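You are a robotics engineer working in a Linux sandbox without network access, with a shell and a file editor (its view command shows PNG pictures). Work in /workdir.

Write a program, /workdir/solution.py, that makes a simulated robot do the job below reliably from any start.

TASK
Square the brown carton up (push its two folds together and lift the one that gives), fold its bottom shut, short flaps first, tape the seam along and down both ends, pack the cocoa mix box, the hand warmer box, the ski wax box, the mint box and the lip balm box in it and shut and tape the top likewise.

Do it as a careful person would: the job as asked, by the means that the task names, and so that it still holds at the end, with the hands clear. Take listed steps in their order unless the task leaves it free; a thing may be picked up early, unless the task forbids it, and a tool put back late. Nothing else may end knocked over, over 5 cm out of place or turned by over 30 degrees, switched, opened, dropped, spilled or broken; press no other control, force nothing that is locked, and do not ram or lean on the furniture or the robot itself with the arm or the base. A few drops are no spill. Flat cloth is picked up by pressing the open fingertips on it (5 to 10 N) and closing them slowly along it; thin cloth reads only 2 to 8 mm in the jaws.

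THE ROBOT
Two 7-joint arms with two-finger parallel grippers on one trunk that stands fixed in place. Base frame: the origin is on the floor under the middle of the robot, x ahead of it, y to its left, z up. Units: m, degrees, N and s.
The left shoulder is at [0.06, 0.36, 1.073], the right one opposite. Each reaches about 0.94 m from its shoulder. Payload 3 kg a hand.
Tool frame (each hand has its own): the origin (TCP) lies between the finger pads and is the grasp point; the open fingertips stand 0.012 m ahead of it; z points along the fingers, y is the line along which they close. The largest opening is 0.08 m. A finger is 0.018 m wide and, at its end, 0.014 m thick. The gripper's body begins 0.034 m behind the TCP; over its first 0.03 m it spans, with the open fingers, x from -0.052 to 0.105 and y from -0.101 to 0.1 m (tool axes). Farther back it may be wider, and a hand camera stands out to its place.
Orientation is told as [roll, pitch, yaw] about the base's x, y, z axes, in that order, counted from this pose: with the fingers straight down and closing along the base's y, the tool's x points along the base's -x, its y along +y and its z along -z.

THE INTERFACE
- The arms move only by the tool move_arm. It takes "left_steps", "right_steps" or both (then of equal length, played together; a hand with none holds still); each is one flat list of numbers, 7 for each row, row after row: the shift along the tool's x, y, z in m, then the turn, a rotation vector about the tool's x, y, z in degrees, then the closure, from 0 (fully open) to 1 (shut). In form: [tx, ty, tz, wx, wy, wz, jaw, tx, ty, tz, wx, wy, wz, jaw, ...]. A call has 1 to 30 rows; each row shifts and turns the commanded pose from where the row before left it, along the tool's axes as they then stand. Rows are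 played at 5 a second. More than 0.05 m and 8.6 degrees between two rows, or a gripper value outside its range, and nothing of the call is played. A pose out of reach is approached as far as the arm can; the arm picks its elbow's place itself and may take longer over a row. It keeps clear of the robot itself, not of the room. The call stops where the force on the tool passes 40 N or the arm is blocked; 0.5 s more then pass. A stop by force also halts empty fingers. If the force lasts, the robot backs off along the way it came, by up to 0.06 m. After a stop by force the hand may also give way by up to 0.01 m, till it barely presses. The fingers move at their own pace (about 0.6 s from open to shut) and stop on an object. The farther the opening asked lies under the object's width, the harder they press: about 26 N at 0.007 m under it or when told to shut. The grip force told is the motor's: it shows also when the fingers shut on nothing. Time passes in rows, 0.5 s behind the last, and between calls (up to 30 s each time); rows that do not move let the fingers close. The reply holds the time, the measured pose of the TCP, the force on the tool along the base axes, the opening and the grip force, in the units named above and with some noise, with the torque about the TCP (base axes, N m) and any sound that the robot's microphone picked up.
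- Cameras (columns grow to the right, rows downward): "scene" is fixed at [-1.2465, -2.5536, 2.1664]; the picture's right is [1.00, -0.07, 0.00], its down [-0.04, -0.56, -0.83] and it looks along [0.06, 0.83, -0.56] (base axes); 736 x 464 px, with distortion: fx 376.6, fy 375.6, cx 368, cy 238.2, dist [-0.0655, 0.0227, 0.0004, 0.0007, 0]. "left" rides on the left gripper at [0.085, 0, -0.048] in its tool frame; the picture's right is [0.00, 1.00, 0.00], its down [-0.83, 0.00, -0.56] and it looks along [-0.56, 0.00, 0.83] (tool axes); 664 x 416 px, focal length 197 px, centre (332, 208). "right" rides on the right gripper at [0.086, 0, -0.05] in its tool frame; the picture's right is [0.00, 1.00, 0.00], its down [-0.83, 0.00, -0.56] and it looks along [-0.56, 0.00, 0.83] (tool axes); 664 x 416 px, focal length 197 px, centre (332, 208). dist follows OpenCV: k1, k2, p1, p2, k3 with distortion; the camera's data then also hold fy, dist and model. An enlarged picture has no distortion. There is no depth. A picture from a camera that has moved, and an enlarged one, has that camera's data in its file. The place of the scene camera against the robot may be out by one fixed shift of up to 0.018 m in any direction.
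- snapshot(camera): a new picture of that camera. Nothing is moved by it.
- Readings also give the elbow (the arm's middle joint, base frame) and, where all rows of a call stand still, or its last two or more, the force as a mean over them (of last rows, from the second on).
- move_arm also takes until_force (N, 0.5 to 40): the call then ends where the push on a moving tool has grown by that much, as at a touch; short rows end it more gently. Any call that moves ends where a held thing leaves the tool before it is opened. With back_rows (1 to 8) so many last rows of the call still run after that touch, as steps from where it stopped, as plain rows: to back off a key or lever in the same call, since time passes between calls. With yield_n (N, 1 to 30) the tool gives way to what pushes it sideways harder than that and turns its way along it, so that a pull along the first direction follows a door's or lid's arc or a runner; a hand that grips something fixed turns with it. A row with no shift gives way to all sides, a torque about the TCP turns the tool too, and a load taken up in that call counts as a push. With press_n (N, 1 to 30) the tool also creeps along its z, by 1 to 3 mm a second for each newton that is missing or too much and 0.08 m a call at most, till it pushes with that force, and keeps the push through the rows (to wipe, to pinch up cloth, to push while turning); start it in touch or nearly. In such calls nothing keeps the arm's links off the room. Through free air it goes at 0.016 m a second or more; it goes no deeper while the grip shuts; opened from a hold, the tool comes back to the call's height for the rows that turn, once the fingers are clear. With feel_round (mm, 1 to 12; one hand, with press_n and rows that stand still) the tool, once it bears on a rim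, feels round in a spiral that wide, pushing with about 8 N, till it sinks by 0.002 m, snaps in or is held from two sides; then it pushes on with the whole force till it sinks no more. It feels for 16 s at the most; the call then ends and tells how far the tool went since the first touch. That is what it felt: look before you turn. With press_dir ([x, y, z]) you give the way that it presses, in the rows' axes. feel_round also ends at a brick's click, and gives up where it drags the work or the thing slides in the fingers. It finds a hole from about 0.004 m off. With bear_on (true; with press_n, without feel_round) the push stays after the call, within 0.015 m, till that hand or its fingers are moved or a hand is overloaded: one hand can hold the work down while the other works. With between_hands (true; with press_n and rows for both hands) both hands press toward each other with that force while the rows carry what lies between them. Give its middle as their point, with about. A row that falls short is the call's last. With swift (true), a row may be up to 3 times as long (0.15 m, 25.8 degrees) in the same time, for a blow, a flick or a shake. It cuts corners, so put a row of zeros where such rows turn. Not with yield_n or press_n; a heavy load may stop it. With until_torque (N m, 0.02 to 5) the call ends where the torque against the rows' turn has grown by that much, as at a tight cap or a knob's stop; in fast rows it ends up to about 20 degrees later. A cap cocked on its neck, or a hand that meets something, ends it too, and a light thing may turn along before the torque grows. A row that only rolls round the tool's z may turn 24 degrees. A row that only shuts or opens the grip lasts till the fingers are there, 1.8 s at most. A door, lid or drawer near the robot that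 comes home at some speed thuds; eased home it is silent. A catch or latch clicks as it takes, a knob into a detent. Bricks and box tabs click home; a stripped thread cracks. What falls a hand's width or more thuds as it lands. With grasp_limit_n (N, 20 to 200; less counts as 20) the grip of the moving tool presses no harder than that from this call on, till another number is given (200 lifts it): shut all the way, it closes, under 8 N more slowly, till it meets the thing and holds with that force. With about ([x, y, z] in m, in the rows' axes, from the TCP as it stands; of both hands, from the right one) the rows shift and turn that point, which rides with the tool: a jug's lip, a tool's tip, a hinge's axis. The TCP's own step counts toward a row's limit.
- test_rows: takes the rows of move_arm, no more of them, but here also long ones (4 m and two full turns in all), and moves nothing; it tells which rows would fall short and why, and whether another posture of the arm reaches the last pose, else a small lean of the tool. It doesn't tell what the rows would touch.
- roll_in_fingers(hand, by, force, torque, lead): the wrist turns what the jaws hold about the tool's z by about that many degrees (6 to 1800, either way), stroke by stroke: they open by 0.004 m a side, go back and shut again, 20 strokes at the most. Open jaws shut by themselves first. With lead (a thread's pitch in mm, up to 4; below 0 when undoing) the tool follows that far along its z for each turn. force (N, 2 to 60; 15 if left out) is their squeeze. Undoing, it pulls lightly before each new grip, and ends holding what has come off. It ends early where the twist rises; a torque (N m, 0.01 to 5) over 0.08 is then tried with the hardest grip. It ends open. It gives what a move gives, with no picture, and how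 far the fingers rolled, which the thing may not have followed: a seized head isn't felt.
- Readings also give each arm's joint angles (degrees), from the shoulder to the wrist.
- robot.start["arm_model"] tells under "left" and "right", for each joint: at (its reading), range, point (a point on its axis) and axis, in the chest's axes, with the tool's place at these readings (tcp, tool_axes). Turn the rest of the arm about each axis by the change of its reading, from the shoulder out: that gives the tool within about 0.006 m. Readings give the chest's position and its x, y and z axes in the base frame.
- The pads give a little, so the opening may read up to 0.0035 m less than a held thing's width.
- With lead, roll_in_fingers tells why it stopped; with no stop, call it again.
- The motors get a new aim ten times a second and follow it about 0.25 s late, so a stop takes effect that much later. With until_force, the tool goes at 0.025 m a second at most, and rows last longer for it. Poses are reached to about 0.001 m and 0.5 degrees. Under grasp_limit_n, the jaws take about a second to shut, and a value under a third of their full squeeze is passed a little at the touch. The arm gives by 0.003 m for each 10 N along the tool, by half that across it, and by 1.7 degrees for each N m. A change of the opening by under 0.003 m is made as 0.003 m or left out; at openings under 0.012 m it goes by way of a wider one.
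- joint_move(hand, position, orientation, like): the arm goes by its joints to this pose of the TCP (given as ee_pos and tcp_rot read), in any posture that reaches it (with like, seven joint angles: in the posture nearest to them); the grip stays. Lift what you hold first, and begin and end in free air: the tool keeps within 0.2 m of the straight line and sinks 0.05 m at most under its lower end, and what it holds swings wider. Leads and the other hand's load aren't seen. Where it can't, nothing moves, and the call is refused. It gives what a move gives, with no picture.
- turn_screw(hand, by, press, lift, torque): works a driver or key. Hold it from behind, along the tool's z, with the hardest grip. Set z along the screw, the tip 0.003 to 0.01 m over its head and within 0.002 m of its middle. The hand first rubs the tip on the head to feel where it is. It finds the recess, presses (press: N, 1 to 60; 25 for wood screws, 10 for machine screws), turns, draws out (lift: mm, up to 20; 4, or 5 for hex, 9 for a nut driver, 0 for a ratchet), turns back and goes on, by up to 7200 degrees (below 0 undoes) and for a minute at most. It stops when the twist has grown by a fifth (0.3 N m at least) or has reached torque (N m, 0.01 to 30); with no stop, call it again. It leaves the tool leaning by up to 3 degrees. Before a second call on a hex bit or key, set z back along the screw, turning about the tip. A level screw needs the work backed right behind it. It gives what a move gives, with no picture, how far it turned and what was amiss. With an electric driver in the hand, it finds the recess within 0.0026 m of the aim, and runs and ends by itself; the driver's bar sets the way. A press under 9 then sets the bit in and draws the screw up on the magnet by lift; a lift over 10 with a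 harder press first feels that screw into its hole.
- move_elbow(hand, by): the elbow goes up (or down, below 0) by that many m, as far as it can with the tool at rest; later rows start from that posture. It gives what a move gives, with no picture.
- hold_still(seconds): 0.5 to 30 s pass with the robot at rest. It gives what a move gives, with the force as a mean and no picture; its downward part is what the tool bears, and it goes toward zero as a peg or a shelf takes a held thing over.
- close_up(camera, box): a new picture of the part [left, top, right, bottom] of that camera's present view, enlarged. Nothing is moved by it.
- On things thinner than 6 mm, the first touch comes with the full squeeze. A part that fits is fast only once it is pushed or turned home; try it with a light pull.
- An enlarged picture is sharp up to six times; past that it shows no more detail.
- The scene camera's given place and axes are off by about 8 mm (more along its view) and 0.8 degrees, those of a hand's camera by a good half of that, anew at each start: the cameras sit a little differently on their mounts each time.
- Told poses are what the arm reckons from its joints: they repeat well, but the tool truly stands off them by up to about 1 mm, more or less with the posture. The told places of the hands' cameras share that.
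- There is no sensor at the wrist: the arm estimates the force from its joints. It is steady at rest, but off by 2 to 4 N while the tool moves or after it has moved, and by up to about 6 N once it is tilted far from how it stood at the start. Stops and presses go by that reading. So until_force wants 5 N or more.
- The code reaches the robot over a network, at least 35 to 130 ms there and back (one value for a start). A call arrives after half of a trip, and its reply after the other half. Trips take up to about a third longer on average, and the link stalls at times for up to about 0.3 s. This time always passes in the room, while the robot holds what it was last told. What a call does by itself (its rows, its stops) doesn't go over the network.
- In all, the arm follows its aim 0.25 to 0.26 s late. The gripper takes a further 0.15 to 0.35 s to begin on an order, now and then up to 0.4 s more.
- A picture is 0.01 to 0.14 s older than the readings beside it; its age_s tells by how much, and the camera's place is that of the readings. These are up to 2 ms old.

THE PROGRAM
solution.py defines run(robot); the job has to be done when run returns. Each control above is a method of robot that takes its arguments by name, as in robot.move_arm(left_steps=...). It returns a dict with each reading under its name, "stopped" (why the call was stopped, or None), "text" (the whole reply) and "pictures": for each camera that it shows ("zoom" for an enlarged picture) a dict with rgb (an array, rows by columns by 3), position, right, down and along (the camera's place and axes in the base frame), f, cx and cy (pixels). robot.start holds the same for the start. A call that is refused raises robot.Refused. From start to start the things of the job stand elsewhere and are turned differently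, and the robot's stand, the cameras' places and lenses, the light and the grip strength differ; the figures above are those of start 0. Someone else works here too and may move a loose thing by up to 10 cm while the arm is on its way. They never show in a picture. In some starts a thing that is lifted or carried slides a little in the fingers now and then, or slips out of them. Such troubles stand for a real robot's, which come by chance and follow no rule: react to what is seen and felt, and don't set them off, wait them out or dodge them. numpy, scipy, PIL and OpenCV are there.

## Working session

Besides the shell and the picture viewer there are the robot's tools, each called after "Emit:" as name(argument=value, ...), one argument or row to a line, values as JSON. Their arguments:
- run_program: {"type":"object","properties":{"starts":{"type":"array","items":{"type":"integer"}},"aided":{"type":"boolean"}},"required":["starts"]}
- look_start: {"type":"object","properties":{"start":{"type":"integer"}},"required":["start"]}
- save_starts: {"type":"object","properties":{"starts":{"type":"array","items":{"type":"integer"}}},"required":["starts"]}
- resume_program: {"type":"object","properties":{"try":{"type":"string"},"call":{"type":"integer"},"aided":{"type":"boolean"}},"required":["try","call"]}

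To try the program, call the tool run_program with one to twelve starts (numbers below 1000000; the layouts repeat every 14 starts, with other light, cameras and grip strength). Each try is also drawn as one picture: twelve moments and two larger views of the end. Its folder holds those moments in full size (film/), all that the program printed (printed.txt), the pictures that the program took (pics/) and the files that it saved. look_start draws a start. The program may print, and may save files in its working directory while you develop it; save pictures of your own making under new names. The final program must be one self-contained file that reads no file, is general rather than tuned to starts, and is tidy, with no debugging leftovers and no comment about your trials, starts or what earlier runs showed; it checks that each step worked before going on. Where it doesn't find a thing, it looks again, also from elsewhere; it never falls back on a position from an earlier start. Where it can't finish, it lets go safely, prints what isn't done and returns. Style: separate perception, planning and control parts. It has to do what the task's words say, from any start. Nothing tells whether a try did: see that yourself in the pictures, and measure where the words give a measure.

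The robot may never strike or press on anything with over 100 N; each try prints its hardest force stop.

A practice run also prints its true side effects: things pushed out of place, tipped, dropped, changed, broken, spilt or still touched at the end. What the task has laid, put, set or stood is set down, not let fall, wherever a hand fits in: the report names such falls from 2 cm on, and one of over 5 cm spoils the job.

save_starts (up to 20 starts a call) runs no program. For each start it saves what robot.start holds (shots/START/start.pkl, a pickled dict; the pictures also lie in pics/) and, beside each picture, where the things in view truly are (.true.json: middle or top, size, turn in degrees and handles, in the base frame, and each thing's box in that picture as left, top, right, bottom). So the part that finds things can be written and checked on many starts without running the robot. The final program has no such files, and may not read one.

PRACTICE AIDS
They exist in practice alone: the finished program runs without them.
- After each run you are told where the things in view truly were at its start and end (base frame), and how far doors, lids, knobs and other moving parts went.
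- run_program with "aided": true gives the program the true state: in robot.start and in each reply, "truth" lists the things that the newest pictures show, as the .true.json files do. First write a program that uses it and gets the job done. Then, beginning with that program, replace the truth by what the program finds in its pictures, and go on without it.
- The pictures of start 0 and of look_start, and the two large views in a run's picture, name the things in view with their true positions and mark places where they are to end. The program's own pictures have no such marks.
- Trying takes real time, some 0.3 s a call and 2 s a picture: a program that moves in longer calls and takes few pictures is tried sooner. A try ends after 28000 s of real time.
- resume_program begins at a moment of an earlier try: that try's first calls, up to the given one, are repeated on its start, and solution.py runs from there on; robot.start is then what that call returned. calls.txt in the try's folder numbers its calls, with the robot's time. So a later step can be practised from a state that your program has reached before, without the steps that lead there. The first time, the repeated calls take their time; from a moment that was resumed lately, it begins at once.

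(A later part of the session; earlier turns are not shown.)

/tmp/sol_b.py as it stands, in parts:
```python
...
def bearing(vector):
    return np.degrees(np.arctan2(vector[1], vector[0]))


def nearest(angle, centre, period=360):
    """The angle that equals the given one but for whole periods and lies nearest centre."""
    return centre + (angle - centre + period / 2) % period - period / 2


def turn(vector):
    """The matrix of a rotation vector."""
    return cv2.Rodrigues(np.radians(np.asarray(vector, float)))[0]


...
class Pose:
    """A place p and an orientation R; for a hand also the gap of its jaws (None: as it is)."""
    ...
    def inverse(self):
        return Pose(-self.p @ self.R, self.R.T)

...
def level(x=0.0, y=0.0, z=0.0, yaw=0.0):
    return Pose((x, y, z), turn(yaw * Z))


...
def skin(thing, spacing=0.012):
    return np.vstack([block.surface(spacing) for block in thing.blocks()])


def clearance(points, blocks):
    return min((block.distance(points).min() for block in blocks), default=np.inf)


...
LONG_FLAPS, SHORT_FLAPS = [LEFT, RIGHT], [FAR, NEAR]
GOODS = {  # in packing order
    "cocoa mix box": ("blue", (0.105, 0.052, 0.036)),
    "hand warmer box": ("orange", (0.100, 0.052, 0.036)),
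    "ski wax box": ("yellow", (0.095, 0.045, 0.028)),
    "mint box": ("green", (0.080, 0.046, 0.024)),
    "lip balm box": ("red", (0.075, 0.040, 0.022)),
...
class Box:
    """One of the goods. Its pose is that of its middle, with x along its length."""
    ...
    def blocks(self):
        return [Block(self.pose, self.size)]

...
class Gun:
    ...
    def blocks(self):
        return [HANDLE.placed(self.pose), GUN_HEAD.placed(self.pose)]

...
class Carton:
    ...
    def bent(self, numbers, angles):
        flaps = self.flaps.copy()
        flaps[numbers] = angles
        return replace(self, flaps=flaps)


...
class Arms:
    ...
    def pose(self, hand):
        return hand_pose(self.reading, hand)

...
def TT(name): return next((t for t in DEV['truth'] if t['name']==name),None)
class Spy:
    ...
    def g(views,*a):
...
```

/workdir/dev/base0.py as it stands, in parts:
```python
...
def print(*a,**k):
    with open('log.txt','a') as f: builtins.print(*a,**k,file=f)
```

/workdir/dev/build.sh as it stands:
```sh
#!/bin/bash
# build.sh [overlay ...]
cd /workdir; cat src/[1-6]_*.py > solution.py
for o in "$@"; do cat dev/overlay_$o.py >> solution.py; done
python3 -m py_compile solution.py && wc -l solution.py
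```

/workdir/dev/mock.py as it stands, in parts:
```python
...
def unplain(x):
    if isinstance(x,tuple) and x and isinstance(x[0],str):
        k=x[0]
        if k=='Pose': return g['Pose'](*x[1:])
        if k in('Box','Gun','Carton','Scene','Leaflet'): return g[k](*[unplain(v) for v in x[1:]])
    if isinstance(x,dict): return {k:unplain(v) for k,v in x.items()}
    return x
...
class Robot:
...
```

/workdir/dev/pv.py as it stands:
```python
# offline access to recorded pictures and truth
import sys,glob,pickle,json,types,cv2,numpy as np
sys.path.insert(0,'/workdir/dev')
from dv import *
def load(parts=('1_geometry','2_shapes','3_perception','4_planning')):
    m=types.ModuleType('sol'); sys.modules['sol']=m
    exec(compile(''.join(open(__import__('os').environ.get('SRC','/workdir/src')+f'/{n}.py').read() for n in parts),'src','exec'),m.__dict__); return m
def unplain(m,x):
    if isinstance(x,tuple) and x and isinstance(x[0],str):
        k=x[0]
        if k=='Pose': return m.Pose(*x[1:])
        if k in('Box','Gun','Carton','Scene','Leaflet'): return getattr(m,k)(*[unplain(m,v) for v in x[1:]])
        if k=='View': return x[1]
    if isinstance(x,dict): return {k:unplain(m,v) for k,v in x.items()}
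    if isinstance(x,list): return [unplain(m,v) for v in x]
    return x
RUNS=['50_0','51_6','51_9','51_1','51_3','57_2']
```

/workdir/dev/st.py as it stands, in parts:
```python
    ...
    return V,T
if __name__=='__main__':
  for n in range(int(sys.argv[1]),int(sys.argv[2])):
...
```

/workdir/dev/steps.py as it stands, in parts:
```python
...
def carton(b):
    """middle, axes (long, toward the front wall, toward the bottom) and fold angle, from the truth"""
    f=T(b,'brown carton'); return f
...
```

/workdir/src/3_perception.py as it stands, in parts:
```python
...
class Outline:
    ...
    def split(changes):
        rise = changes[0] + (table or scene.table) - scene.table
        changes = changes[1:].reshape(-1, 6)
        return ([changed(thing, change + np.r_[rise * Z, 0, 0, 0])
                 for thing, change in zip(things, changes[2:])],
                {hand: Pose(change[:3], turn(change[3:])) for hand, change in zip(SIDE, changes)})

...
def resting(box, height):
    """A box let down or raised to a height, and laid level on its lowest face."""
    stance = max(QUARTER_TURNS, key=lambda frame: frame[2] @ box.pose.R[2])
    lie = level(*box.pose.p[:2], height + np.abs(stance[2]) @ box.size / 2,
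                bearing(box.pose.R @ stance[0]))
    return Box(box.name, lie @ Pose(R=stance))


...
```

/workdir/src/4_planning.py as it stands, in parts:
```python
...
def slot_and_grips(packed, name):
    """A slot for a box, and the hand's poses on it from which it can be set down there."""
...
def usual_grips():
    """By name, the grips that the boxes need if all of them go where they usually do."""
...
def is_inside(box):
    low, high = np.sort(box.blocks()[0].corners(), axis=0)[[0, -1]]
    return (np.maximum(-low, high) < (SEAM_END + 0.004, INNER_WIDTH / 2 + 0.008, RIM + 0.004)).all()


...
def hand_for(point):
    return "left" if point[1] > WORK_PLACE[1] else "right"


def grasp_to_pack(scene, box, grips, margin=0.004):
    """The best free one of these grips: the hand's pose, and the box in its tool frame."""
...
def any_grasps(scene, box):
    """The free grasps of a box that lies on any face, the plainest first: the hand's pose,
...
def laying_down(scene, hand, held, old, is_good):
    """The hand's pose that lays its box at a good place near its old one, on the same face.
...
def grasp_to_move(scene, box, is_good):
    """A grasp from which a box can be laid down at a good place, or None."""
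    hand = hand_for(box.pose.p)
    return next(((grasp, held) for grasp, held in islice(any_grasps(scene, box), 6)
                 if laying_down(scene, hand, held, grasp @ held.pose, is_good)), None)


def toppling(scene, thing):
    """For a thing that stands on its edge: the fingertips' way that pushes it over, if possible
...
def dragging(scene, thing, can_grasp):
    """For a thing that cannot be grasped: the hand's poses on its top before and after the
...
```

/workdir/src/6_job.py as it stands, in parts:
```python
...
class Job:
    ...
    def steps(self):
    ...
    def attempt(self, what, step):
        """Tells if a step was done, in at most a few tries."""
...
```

View /workdir/v/a.png

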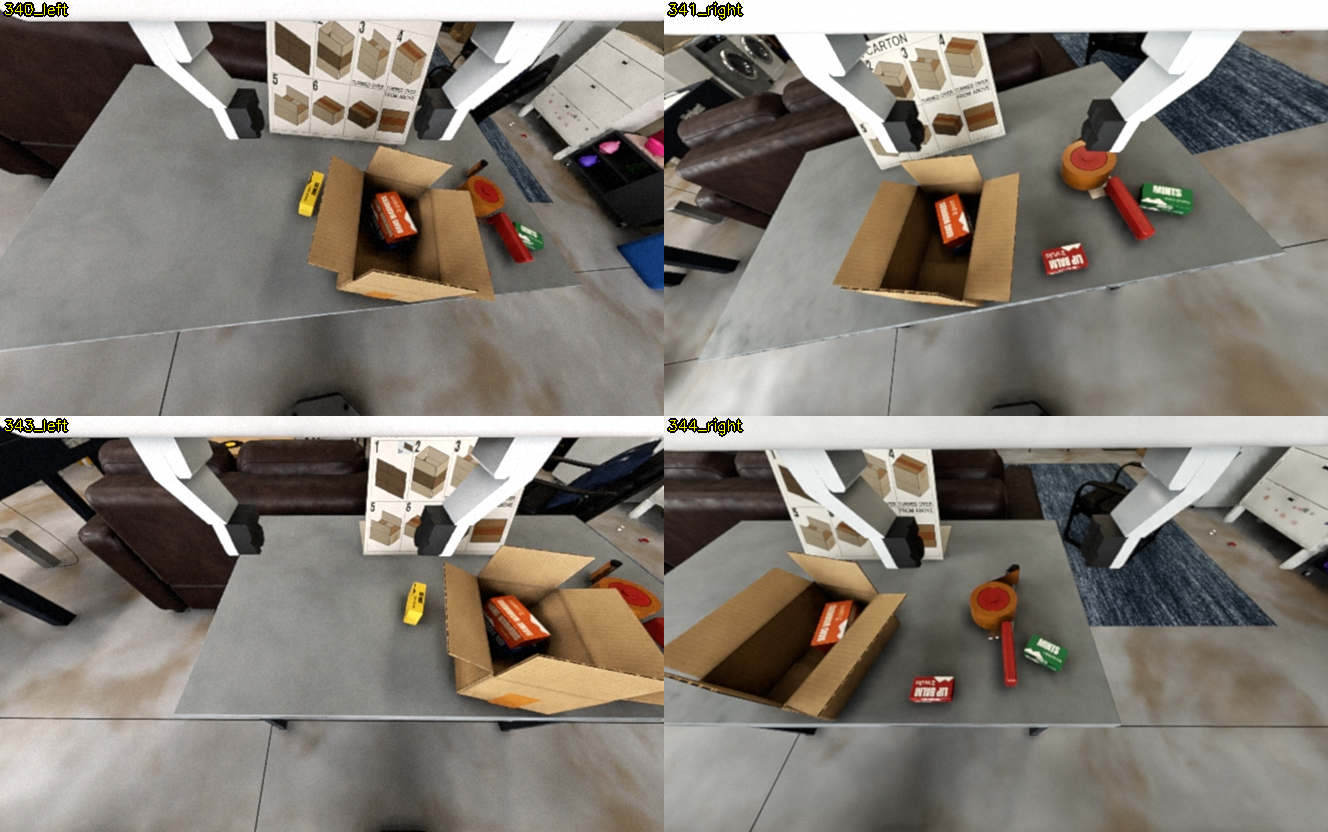

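```bash
cd /workdir; sed -n '/^def lookouts/,/^def on_flap/p' src/4_planning.py | sed -n '9,200p'; sed -n '/^def holding_short/,/^def holding_seam/p' src/4_planning.py
```

```text
# ---- Squaring the carton up and turning it over ----

def at_folds(carton, opening, lift, left_tilt, right_tilt, play, shift=0.0):
    """Both hands' fingers at the two folds of the carton, with some play. It is opened by an
    angle, and its lower long wall is lifted about the crease that stays on the table."""
    crease = np.array([0, INNER_WIDTH / 2 * sin(carton.skew) - 0.109 + shift, 0.003])
    left = crease + 0.222 * (Y * cos(lift) + Z * sin(lift))
    right = crease + 0.151 * (Z * sin(opening - lift) - Y * cos(opening - lift))
    across = unit(left - right)
    left = Pose(left + play * across, turn(-left_tilt * X)) @ Pose((0, 0.012, 0.012), tool(-90))
    right = (Pose(right + (0.003 - play) * across, turn(right_tilt * X))
             @ Pose((0, -0.004, 0.0095), tool(-90)))
    return {"left": carton.pose @ left.with_gap(0.04), "right": carton.pose @ right.with_gap(0.04)}


def squaring(carton):
    """The stages: down beside the folds and push them together; lift the one that gives and
    fold past square; ease back to square; leave. Also gives the result."""
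    def follow(keys):
        keys = np.array(keys)
        steps = [at_folds(carton, *(a + (b - a) * k / 4))
                 for a, b in zip(keys, keys[1:]) for k in range(1, 5)]
        return {hand: [step[hand] for step in steps] for hand in SIDE}

    now, across = 90 - carton.skew, carton.pose.R @ Y
    steep = np.clip(now / 40 - 1, 0, 1)  # the hands have to come round walls that are up already
    first = (now + 4 * steep, 4 * steep, 38 * steep, 20 - 15 * steep)
    beside, pushed = (at_folds(carton, *first, play) for play in (0.011 + 0.016 * steep, -0.003))
    for poses, lower in ((beside, 0.018), (pushed, 0.003)):
        poses["right"] += -lower * steep * Z
    beside["left"] += 0.01 * steep * Z
    keys = [(15, 0, 0, 20, -0.005), (30, 0, 0, 20, -0.005), (50, 0, 0, 15, -0.004),
            (70, 14, 15, 20, 0), (90, 25, 28, 22, 0), (120, 40, 35, 25, 0), (133, 48, 42, 32, 0)]
    together = {hand: [beside[hand] + 0.08 * Z, beside[hand], pushed[hand]] for hand in SIDE}
    over = follow([(*first, -0.003), *(key for key in keys if key[0] > now + 8)])
    back = follow([(133, 48, 42, 32, 0, 0), (133, 48, 42, 32, 0, 0.06), (120, 52, 32, 36, 0, 0.06),
                   (105, 58, 14, 42, 0, 0.06), (92, 66, 0, 48, 0, 0.06), (84, 74, 0, 54, 0, 0.06)])
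    left, right = back["left"][-1], back["right"][-1]
    back["left"] += [left] * 8
    back["right"] += [right + -0.002 * k * across for k in range(1, 9)]
    leave = {"left": [left + 0.04 * across, left + 0.08 * across],
             "right": [right + (0.02 * Z - 0.04 * across), right + (0.12 * Z - 0.07 * across)]}
    place = carton.pose + across * (INNER_WIDTH / 2 * sin(carton.skew) - 0.092)
    return (together, over, back, leave), Carton(place, "lying", -15)


def wall_grip(frame, spot, roll, slant, reach):
    """Both hands' fingertips on the long walls, each at reach from the carton's middle."""
    up = turn(roll * Y) @ Z
    poses = {}
    for hand, side in SIDE.items():
        fingers = -side * Y * cos(slant) - up * sin(slant)
        back = up * cos(slant) - side * Y * sin(slant)
        axes = np.column_stack([back, np.cross(fingers, back), fingers])
        out = reach + TIP * cos(slant) + FINGER_HALF * sin(slant)
        poses[hand] = frame @ Pose(np.add(spot, side * out * Y), axes, 0.06)
    return poses


def carrying(carton, result, tip, lift, spot, roll, slants):
    """Grip the carton by its long walls, lift it, tip it away from the robot by an angle and
    set it down as the result. Gives the stages with their step lengths, and that result."""
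    touch = INNER_WIDTH / 2 + CARD
    squeeze = touch - 0.0095
    start, end = carton.middle, result.middle
    raised, over = start + lift * Z, end + (start.p[2] + lift - end.p[2]) * Z
    leaning = 0.1 * abs(sin(carton.skew))  # walls that lean are set straight by the grip
    end = end @ Pose(0.001 * Z, turn(tip * Y))

    def grips(frames, reach, shares):
        poses = [wall_grip(frame, spot, roll, np.interp(share, (0, 1), slants), reach)
                 for frame, share in zip(frames, shares)]
        return {hand: [pose[hand] for pose in poses] for hand in SIDE}

    shares = np.linspace(0, 1, 11)
    swing = [raised.toward(over, k) @ Pose(R=turn(tip * k * Y)) for k in shares]
    stages = [(grips([start + 0.03 * Z], touch + leaning + 0.045, [0]), 0.02),
              (grips([start], touch + leaning + 0.012, [0]), 0.012),
              (grips([start], touch, [0]), 0.004),
              (grips([start], squeeze, [0]), 0.002),
              (grips(swing, squeeze, shares), 0.015),
              (grips([end], squeeze, [1]), 0.008),
              (grips([end], touch + 0.02, [1]), 0.004),
              (grips([end + 0.05 * Z], touch + 0.07, [1]), 0.02)]
    return stages, result


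def turning_over(carton):
    """A quarter turn away from the robot, ending at the work place."""
    flaps, place = 90.0 * (carton.flaps > 45), work_pose(carton.pose.p[2])
    lift = place.p[2] + 0.19 - carton.middle.p[2]
    if carton.stance == "standing":
        lying = Carton(place @ Pose(0.015 * X), "lying", 0, flaps)
        return carrying(carton, lying, 90, lift, (-0.035, 0, 0.012), -45, (8, 8))
    spot, slants = ((-0.033, 0, 0.04), (8, 15)) if flaps.max() > 45 else ((0, 0, 0.055), (5, 8))
    standing = Carton(place, "standing", 0, np.roll(flaps, 4))
    return carrying(carton, standing, 90, lift, spot, -85, slants)


def place_to_square(carton):
    """The flat carton as it is, or else moved to where the arms can well reach round it."""
    best = level(WORK_PLACE[0] + 0.03, WORK_PLACE[1], carton.pose.p[2], WORK_YAW / 2)

    def is_handy(moved, most_stretch, most_turn):
        stages, squared = squaring(moved)
        stages = [*stages, *(paths for paths, _ in turning_over(squared)[0])]
        return moved.pose.apart(best)[1] < most_turn and all(
            stretch(hand, pose) < most_stretch
            for paths in stages for hand, path in paths.items() for pose in path)

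    if carton.skew < 70 or is_handy(carton, FULL_STRETCH, 20):
        return carton
    places = [replace(carton, pose=carton.pose.toward(best, k / 8)) for k in range(1, 9)]
    return next((moved for moved in places if is_handy(moved, FULL_STRETCH - 0.02, 16)), places[-1])


def sliding(scene, moved):
    """A hand's poses over the flat carton, on it as it lies, and on it as it is to lie."""
    carton, blocks = scene.carton, scene.blocks(without=[Carton.name])
    height = 2 * (carton.middle.p[2] - scene.table)
    for nearer, hand in product((0, 0.035, 0.07, 0.1), ("right", "left")):
        fingers = Pose((-nearer, 0, height + TIP), tool(), FULL_GAP)
        way = [carton.pose @ fingers, moved.pose @ fingers]
        if all(is_free(scene, hand, pose, blocks, 0.005) for pose in way):
            return {hand: [way[0] + 0.12 * Z, *way]}
    raise Trouble("the carton is out of reach")


def centring(carton):
    """A standing carton that has strayed is brought back to the work place."""
    centred = replace(carton, pose=work_pose(carton.pose.p[2]))
    return carrying(carton, centred, 0, 0.008, (0, 0, 0.03), 5, (15, 15))


# ---- Folding the flaps of the upper end ----

def long_hinge(side):
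    return np.array([0, side * (INNER_WIDTH + CARD) / 2, LONG_HINGE]), -side * Y


def short_hinge(side):
    return np.array([side * (INNER_LENGTH + CARD) / 2, 0, SHORT_HINGE]), -side * X


def on_flap(hinge, angle, radius, orientation, gap, face=1, finger=0):
def holding_short(carton):
    """The right hand's open fingers hold both short flaps down: over, down, and away."""
    down = Pose((0, -0.02, SHORT_HINGE + CARD / 2 + TIP - 0.004),
                turn(8 * X) @ tool(90), FULL_GAP)
    way = [down + 0.075 * Z, down, down + (0, -0.01, 0.085), down + (0, -0.15, 0.1)]
    return placed(carton.middle, {"right": way})


def folding_long(carton, hand):
    """Shut fingers come under a spread long flap, fold it and press it down; then away."""
    side = SIDE[hand]
    keys = np.array([(-90, 48, 0.064), (-60, 55, 0.06), (-15, 55, 0.06), (45, 55, 0.049),
                     (75, 60, 0.044), (100, 60, 0.042)])
    first = np.clip(carton.flaps[LEFT if side > 0 else RIGHT] - 8, -88, -15)
    way = [on_flap(long_hinge(side), angle, np.interp(angle, keys[:, 0], keys[:, 2]),
                   tool(roll=-side * np.interp(angle, keys[:, 0], keys[:, 1])), 0.0)
           for angle in np.linspace(first, 100, 14)]
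    entry = way[0] + 0.035 * side * Y
    path = [entry + (0, 0.02 * side, 0.07), entry, *way, way[-1] + (0, 0.04 * side, 0.06)]
    return placed(carton.middle, {hand: path})


def holding_seam(carton):
```

```bash
cd /workdir; cat > dev/mkpack.py <<'E'
# saves the scenes as they are before packing, by the mock
import sys,subprocess,pickle
src=open('/workdir/dev/mock.py').read().split("g['run'](Robot())")[0]
out={}
for lay in range(14):
    sys.argv=['m',str(lay)]; G={}; exec(src,G); g=G['g']; job=g['Job'](G['Robot']())
    for what,step in job.steps():
        if what.startswith('pack'): break
        assert job.attempt(what,step)
    out[lay]=g['plain'](job.scene)
pickle.dump(out,open('/workdir/dev/packscenes.pkl','wb'))
E
dev/build.sh log check; python3 dev/mkpack.py; cat > dev/mc.py <<'E'
# Monte Carlo: can a moved or slipped box be packed?  mc.py mode seed count
from pt import *
SC={k:unplain(m,v) for k,v in pickle.load(open('/workdir/dev/packscenes.pkl','rb')).items()}
def sample(mode,seed):
    rng=np.random.default_rng(seed)
    while True:
        S=SC[rng.integers(14)]; i=rng.integers(5); names=list(GOODS); name=names[i]; packed={}
        for n in names[:i]: packed[n]=Box(n,SLOT[n])
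        S=replace(S,loose={n:S.loose[n] for n in names[i:]},packed=packed,carton=S.carton.bent(LONG_FLAPS,-73)); b=S.loose[name]
        if mode=='moved': b=Box(name,b.pose+rng.uniform(0.03,0.1)*turn(rng.uniform(0,360)*Z)@X)
        else:
            p=b.pose.p+rng.uniform(0,1)*(S.carton.pose.p-b.pose.p); l=S.carton.pose.inverse()@p
            if abs(l[1])<0.13: continue
            l[1]=np.sign(l[1])*max(abs(l[1]),0.175); p=S.carton.pose@l+rng.normal(0,0.035,3)
            R=[np.eye(3),turn(90*X),turn(90*Y)][rng.choice(3,p=(.6,.32,.08))]
            b=resting(Box(name,level(*p,rng.uniform(0,360))@Pose(R=R)),S.table)
        if clearance(skin(b,0.005),S.blocks(without=[name]))>0.003 and b.pose.p[0]>0.55 and b.pose.p[1]<0.44 and not is_inside(Box(name,S.carton.pose.inverse()@b.pose)):
            S.loose[name]=b; return S,name
SLOT={}; _p={}
for n,(_,size) in GOODS.items(): SLOT[n]=slot_and_grips(_p,n)[0]+size[2]/2*Z; _p[n]=Box(n,SLOT[n])
exec(open('/workdir/dev/mc_play.py').read())
if __name__=='__main__':
    mode,s0,n=sys.argv[1],int(sys.argv[2]),int(sys.argv[3]); import collections; C=collections.Counter(); TT=[]
    for seed in range(s0,s0+n):
        S,name=sample(mode,seed); b=S.loose[name]; t0=time.process_time(); r=play(S,name); TT.append(time.process_time()-t0); C[r]+=1
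        if r.endswith('X'):
            l=S.carton.pose.inverse()@b.pose; print(seed,name[:4],'local',(l.p*1000).round().astype(int),'abs',(b.pose.p[:2]*1000).round().astype(int),'yaw',round(nearest(l.yaw,0,180)),'fes'[int(np.abs(b.pose.R[2])[::-1].argmax())],r,flush=True)
    print(mode,C.most_common(),'t',np.percentile(TT,[50,90,100]).round(1))
E
cat > dev/mc_play.py <<'E'
def play(S,name):
    grips=usual_grips()[name]; did=''
    good=lambda box: grasp_to_pack(S,box,grips,0.012)
    can=lambda box: any(any_grasps(S,box))
    for _ in range(5):
        b=S.loose[name]
        if grasp_to_pack(S,b,grips): return did+'.'
        if way:=toppling(S,b):
            h=bearing(way[-1].p-way[0].p); e=level(*b.pose.p[:2],S.table,h)@Pose(b.size[2]/2*X)
            S.loose[name]=resting(Box(name,e@Pose(R=turn(90*Y))@e.inverse()@b.pose),S.table); did+='t'
        elif gm:=grasp_to_move(S,b,good):
            S.loose[name]=resting(Box(name,laying_down(S,hand_for(b.pose.p),gm[1],gm[0]@gm[1].pose,good)@gm[1].pose),S.table); did+='m'
        elif not can(b) and (d:=dragging(S,b,can)):
            S.loose[name]=Box(name,b.pose+(d[1].p-d[0].p)); did+='d'
        else: break
    return did+'X'
E
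cd dev; export OMP_NUM_THREADS=1 OPENBLAS_NUM_THREADS=1; (timeout 500 python3 mc.py moved 0 250 > /tmp/m1.txt & timeout 500 python3 mc.py slip 0 150 > /tmp/m2.txt; wait); tail -25 /tmp/m1.txt; tail -25 /tmp/m2.txt
```

```text
2574 solution.py
Trying to make room for the carton: the fingers meet something on their way down to the lip balm box.
Trying to make room for the carton: the fingers meet something on their way down to the lip balm box.
Trying to make room for the carton: the fingers meet something on their way down to the lip balm box.
Trying to make room for the carton: the fingers meet something on their way down to the lip balm box.
Trying to make room for the carton: the fingers meet something on their way down to the lip balm box.Traceback (most recent call last):
  File "/workdir/dev/mkpack.py", line 9, in <module>
    assert job.attempt(what,step)
           ~~~~~~~~~~~^^^^^^^^^^^
AssertionError
Traceback (most recent call last):
  File "/workdir/dev/mc.py", line 3, in <module>
    SC={k:unplain(m,v) for k,v in pickle.load(open('/workdir/dev/packscenes.pkl','rb')).items()}
                                              ~~~~^^^^^^^^^^^^^^^^^^^^^^^^^^^^^^^^^^^^
FileNotFoundError: [Errno 2] No such file or directory: '/workdir/dev/packscenes.pkl'
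Traceback (most recent call last):
  File "/workdir/dev/mc.py", line 3, in <module>
    SC={k:unplain(m,v) for k,v in pickle.load(open('/workdir/dev/packscenes.pkl','rb')).items()}
                                              ~~~~^^^^^^^^^^^^^^^^^^^^^^^^^^^^^^^^^^^^
FileNotFoundError: [Errno 2] No such file or directory: '/workdir/dev/packscenes.pkl'
```

```bash
cd /workdir; ls; ls runs | tail -15; diff <(cat src/*.py | md5sum) <(cat bak/src_16c/*.py | md5sum); wc -l src/*.py; cat dev/build.sh
```

```text
__pycache__
bak
dev
pics
runs
shots
solution.py
src
start0
v
087_start1047
087_start1051
087_start1054
087_start1055
088_start1055
089_start2002
089_start2003
089_start2004
089_start2005
089_start2006
089_start2007
089_start2008
089_start2009
089_start2010
089_start2011
   160 src/1_geometry.py
   217 src/2_shapes.py
   495 src/3_perception.py
   747 src/4_planning.py
   123 src/5_control.py
   681 src/6_job.py
  2423 total
#!/bin/bash
# build.sh [overlay ...]
cd /workdir; cat src/[1-6]_*.py > solution.py
for o in "$@"; do cat dev/overlay_$o.py >> solution.py; done
python3 -m py_compile solution.py && wc -l solution.py
```

```bash
cd /workdir; ls runs/089_start2003 runs/089_start2003/film; ls runs/089_start2003/pics | tail -10; cat dev/mock.py; cat dev/m.py
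```

```text
runs/089_start2003:
calls.txt
film
film.png
pics
printed.txt
solution.py

runs/089_start2003/film:
00_0s.png
01_48s.png
02_86s.png
03_128s.png
04_173s.png
05_245s.png
06_314s.png
07_438s.png
08_545s.png
09_755s.png
10_885s.png
11_1023s.png
453_right.json
453_right.png
455_right.json
455_right.png
467_left.json
467_left.png
499_left.json
499_left.png
507_right.json
507_right.png
# A kinematic stand-in for the robot, to catch slips of the pen before a real run. Perception is replaced by "what is expected".
import sys,os,pickle,re,numpy as np,tempfile
from scipy.spatial.transform import Rotation as Rot
src=open('/workdir/solution.py').read(); os.chdir(tempfile.mkdtemp()); g={'__name__':'sol'}; import types; m=types.ModuleType('sol'); sys.modules['sol']=m; g=m.__dict__; exec(compile(src,'solution.py','exec'),g)
import glob
LAY=int(sys.argv[1]) if sys.argv[1:] else 6; D=pickle.load(open('/workdir/dev/scenes.pkl','rb'))[LAY]
def unplain(x):
    if isinstance(x,tuple) and x and isinstance(x[0],str):
        k=x[0]
        if k=='Pose': return g['Pose'](*x[1:])
        if k in('Box','Gun','Carton','Scene','Leaflet'): return g[k](*[unplain(v) for v in x[1:]])
    if isinstance(x,dict): return {k:unplain(v) for k,v in x.items()}
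    return x
scene0=unplain(D[0]); LEAF=g['Leaflet'](g['Pose'](D[1],D[2])); NEAR={}; ACT=[]; import traceback
class Robot:
    class Refused(Exception): pass
    def __init__(s):
        s.start=pickle.load(open('/workdir/shots/6/start.pkl','rb')); s.r={k:v for k,v in s.start.items() if k!='pictures'}; s.n=0
    def reply(s,**k): return {**s.r,'stopped':None,'text':'heard: rip, rip, rip, rip','pictures':{},**k}
    def move_arm(s,**k):
        for h in ('left','right'):
            if h+'_steps' not in k: continue
            rows=np.reshape(k[h+'_steps'],(-1,7)); assert len(rows)<=30
            p=np.array(s.r[h+'_ee_pos']); R=Rot.from_euler('xyz',s.r[h+'_tcp_rot'],degrees=True).as_matrix()@g['DOWN']
            for r in rows:
                assert np.linalg.norm(r[:3])<=0.05 and np.linalg.norm(r[3:6])<=8.6 and 0<=r[6]<=1,r
                p=p+R@r[:3]; R=R@Rot.from_rotvec(r[3:6],degrees=True).as_matrix()
                if p[0]>0.62:
                    po=g['Pose'](p,R,0.08*(1-r[6])); pts=g['hand_points'](po); H=JOB[0].held
                    if H and H[0]==h: pts=np.vstack([pts,po@np.vstack([b.surface(0.03) for _,b in H[1].parts()])])
                    who=[x.name for x in traceback.extract_stack() if x.name not in('move','move_arm','call','guide','grip','press','press_roller')][-1]; NEAR[who]=min(NEAR.get(who,1),g['clearance'](pts,LEAF.blocks()))
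            s.r[h+'_ee_pos']=p.tolist(); s.r[h+'_tcp_rot']=Rot.from_matrix(R@g['DOWN']).as_euler('xyz',degrees=True).tolist(); s.r[h+'_grip_width']=0.08*(1-r[6])
            q=list(s.r[h+'_joint angles']); q[6]=g['SIDE'][h]*g['wrist_twist'](h,R); s.n+=1; q[0]=70*(s.n%40==0) or q[0]; s.r[h+'_joint angles']=q
        return s.reply(stopped='as much as was asked' if 'until_force' in k else None)
    def hold_still(s,seconds): return s.reply()
    def joint_move(s,hand,position,orientation,like): s.r[hand+'_joint angles']=list(like); return s.reply()
    def snapshot(s,camera): return dict(stopped=None,text='',pictures={camera:dict(s.start['pictures'][camera])})
def calib(v,s,t=None): return (g['replace'](scene0,loose=dict(scene0.loose)) if t else g['Scene'](0.74,scene0.carton)),{h:g['Pose']() for h in g['SIDE']}
g.update(find_flat_carton=lambda v,t:scene0.carton,calibrated=calib,find_carton=lambda v,s,b=():s.carton,is_there=lambda v,s:True,is_taped=lambda v,c:True,find_box=lambda v,n,s:s.loose.get(n) or scene0.loose[n],find_gun=lambda v,s:s.gun or scene0.gun,find_held=lambda v,t,p:t)
g['Job'].is_holding=lambda s:True; g['find_leaflet']=lambda v,t:LEAF; JOB=[]
def spy(n):
    f=getattr(g['Job'],n)
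    def call(s,*a,**k):
        JOB[:]=[s]
        if n!='survey': ACT.append(n[:4]+':'+str(a[0])[:3])
        return f(s,*a,**k)
    setattr(g['Job'],n,call)
for n in ('survey','drag','take_box','push_over'): spy(n)
g['run'](Robot()); print('mock done',LAY,' '.join(ACT[:-5]),{k:round(v*1000) for k,v in NEAR.items() if v<0.02}); os.system('tail -4 log.txt 2>/dev/null| cut -c1-200')
import sys,cv2,numpy as np,os
# montage: m.py out cols [scale] files...   (hand pictures are turned by 180 if name ends with @)
out=sys.argv[1]; cols=int(sys.argv[2]); sc=float(sys.argv[3]); ims=[]
for f in sys.argv[4:]:
    fl=f.endswith('@'); f=f.rstrip('@')
    im=cv2.imread(f)
    if im is None: continue
    if fl: im=im[::-1,::-1].copy()
    im=cv2.resize(im,None,fx=sc,fy=sc,interpolation=cv2.INTER_AREA if sc<1 else cv2.INTER_CUBIC)
    cv2.putText(im,os.path.basename(f)[:-4],(3,14),0,0.5,(0,0,0),3); cv2.putText(im,os.path.basename(f)[:-4],(3,14),0,0.5,(0,255,255),1); ims.append(im)
h=max(i.shape[0] for i in ims); w=max(i.shape[1] for i in ims)
rows=(len(ims)+cols-1)//cols
M=np.zeros((rows*h,cols*w,3),np.uint8)
for k,i in enumerate(ims): M[k//cols*h:k//cols*h+i.shape[0],k%cols*w:k%cols*w+i.shape[1]]=i
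cv2.imwrite(out,M); print(M.shape)
```

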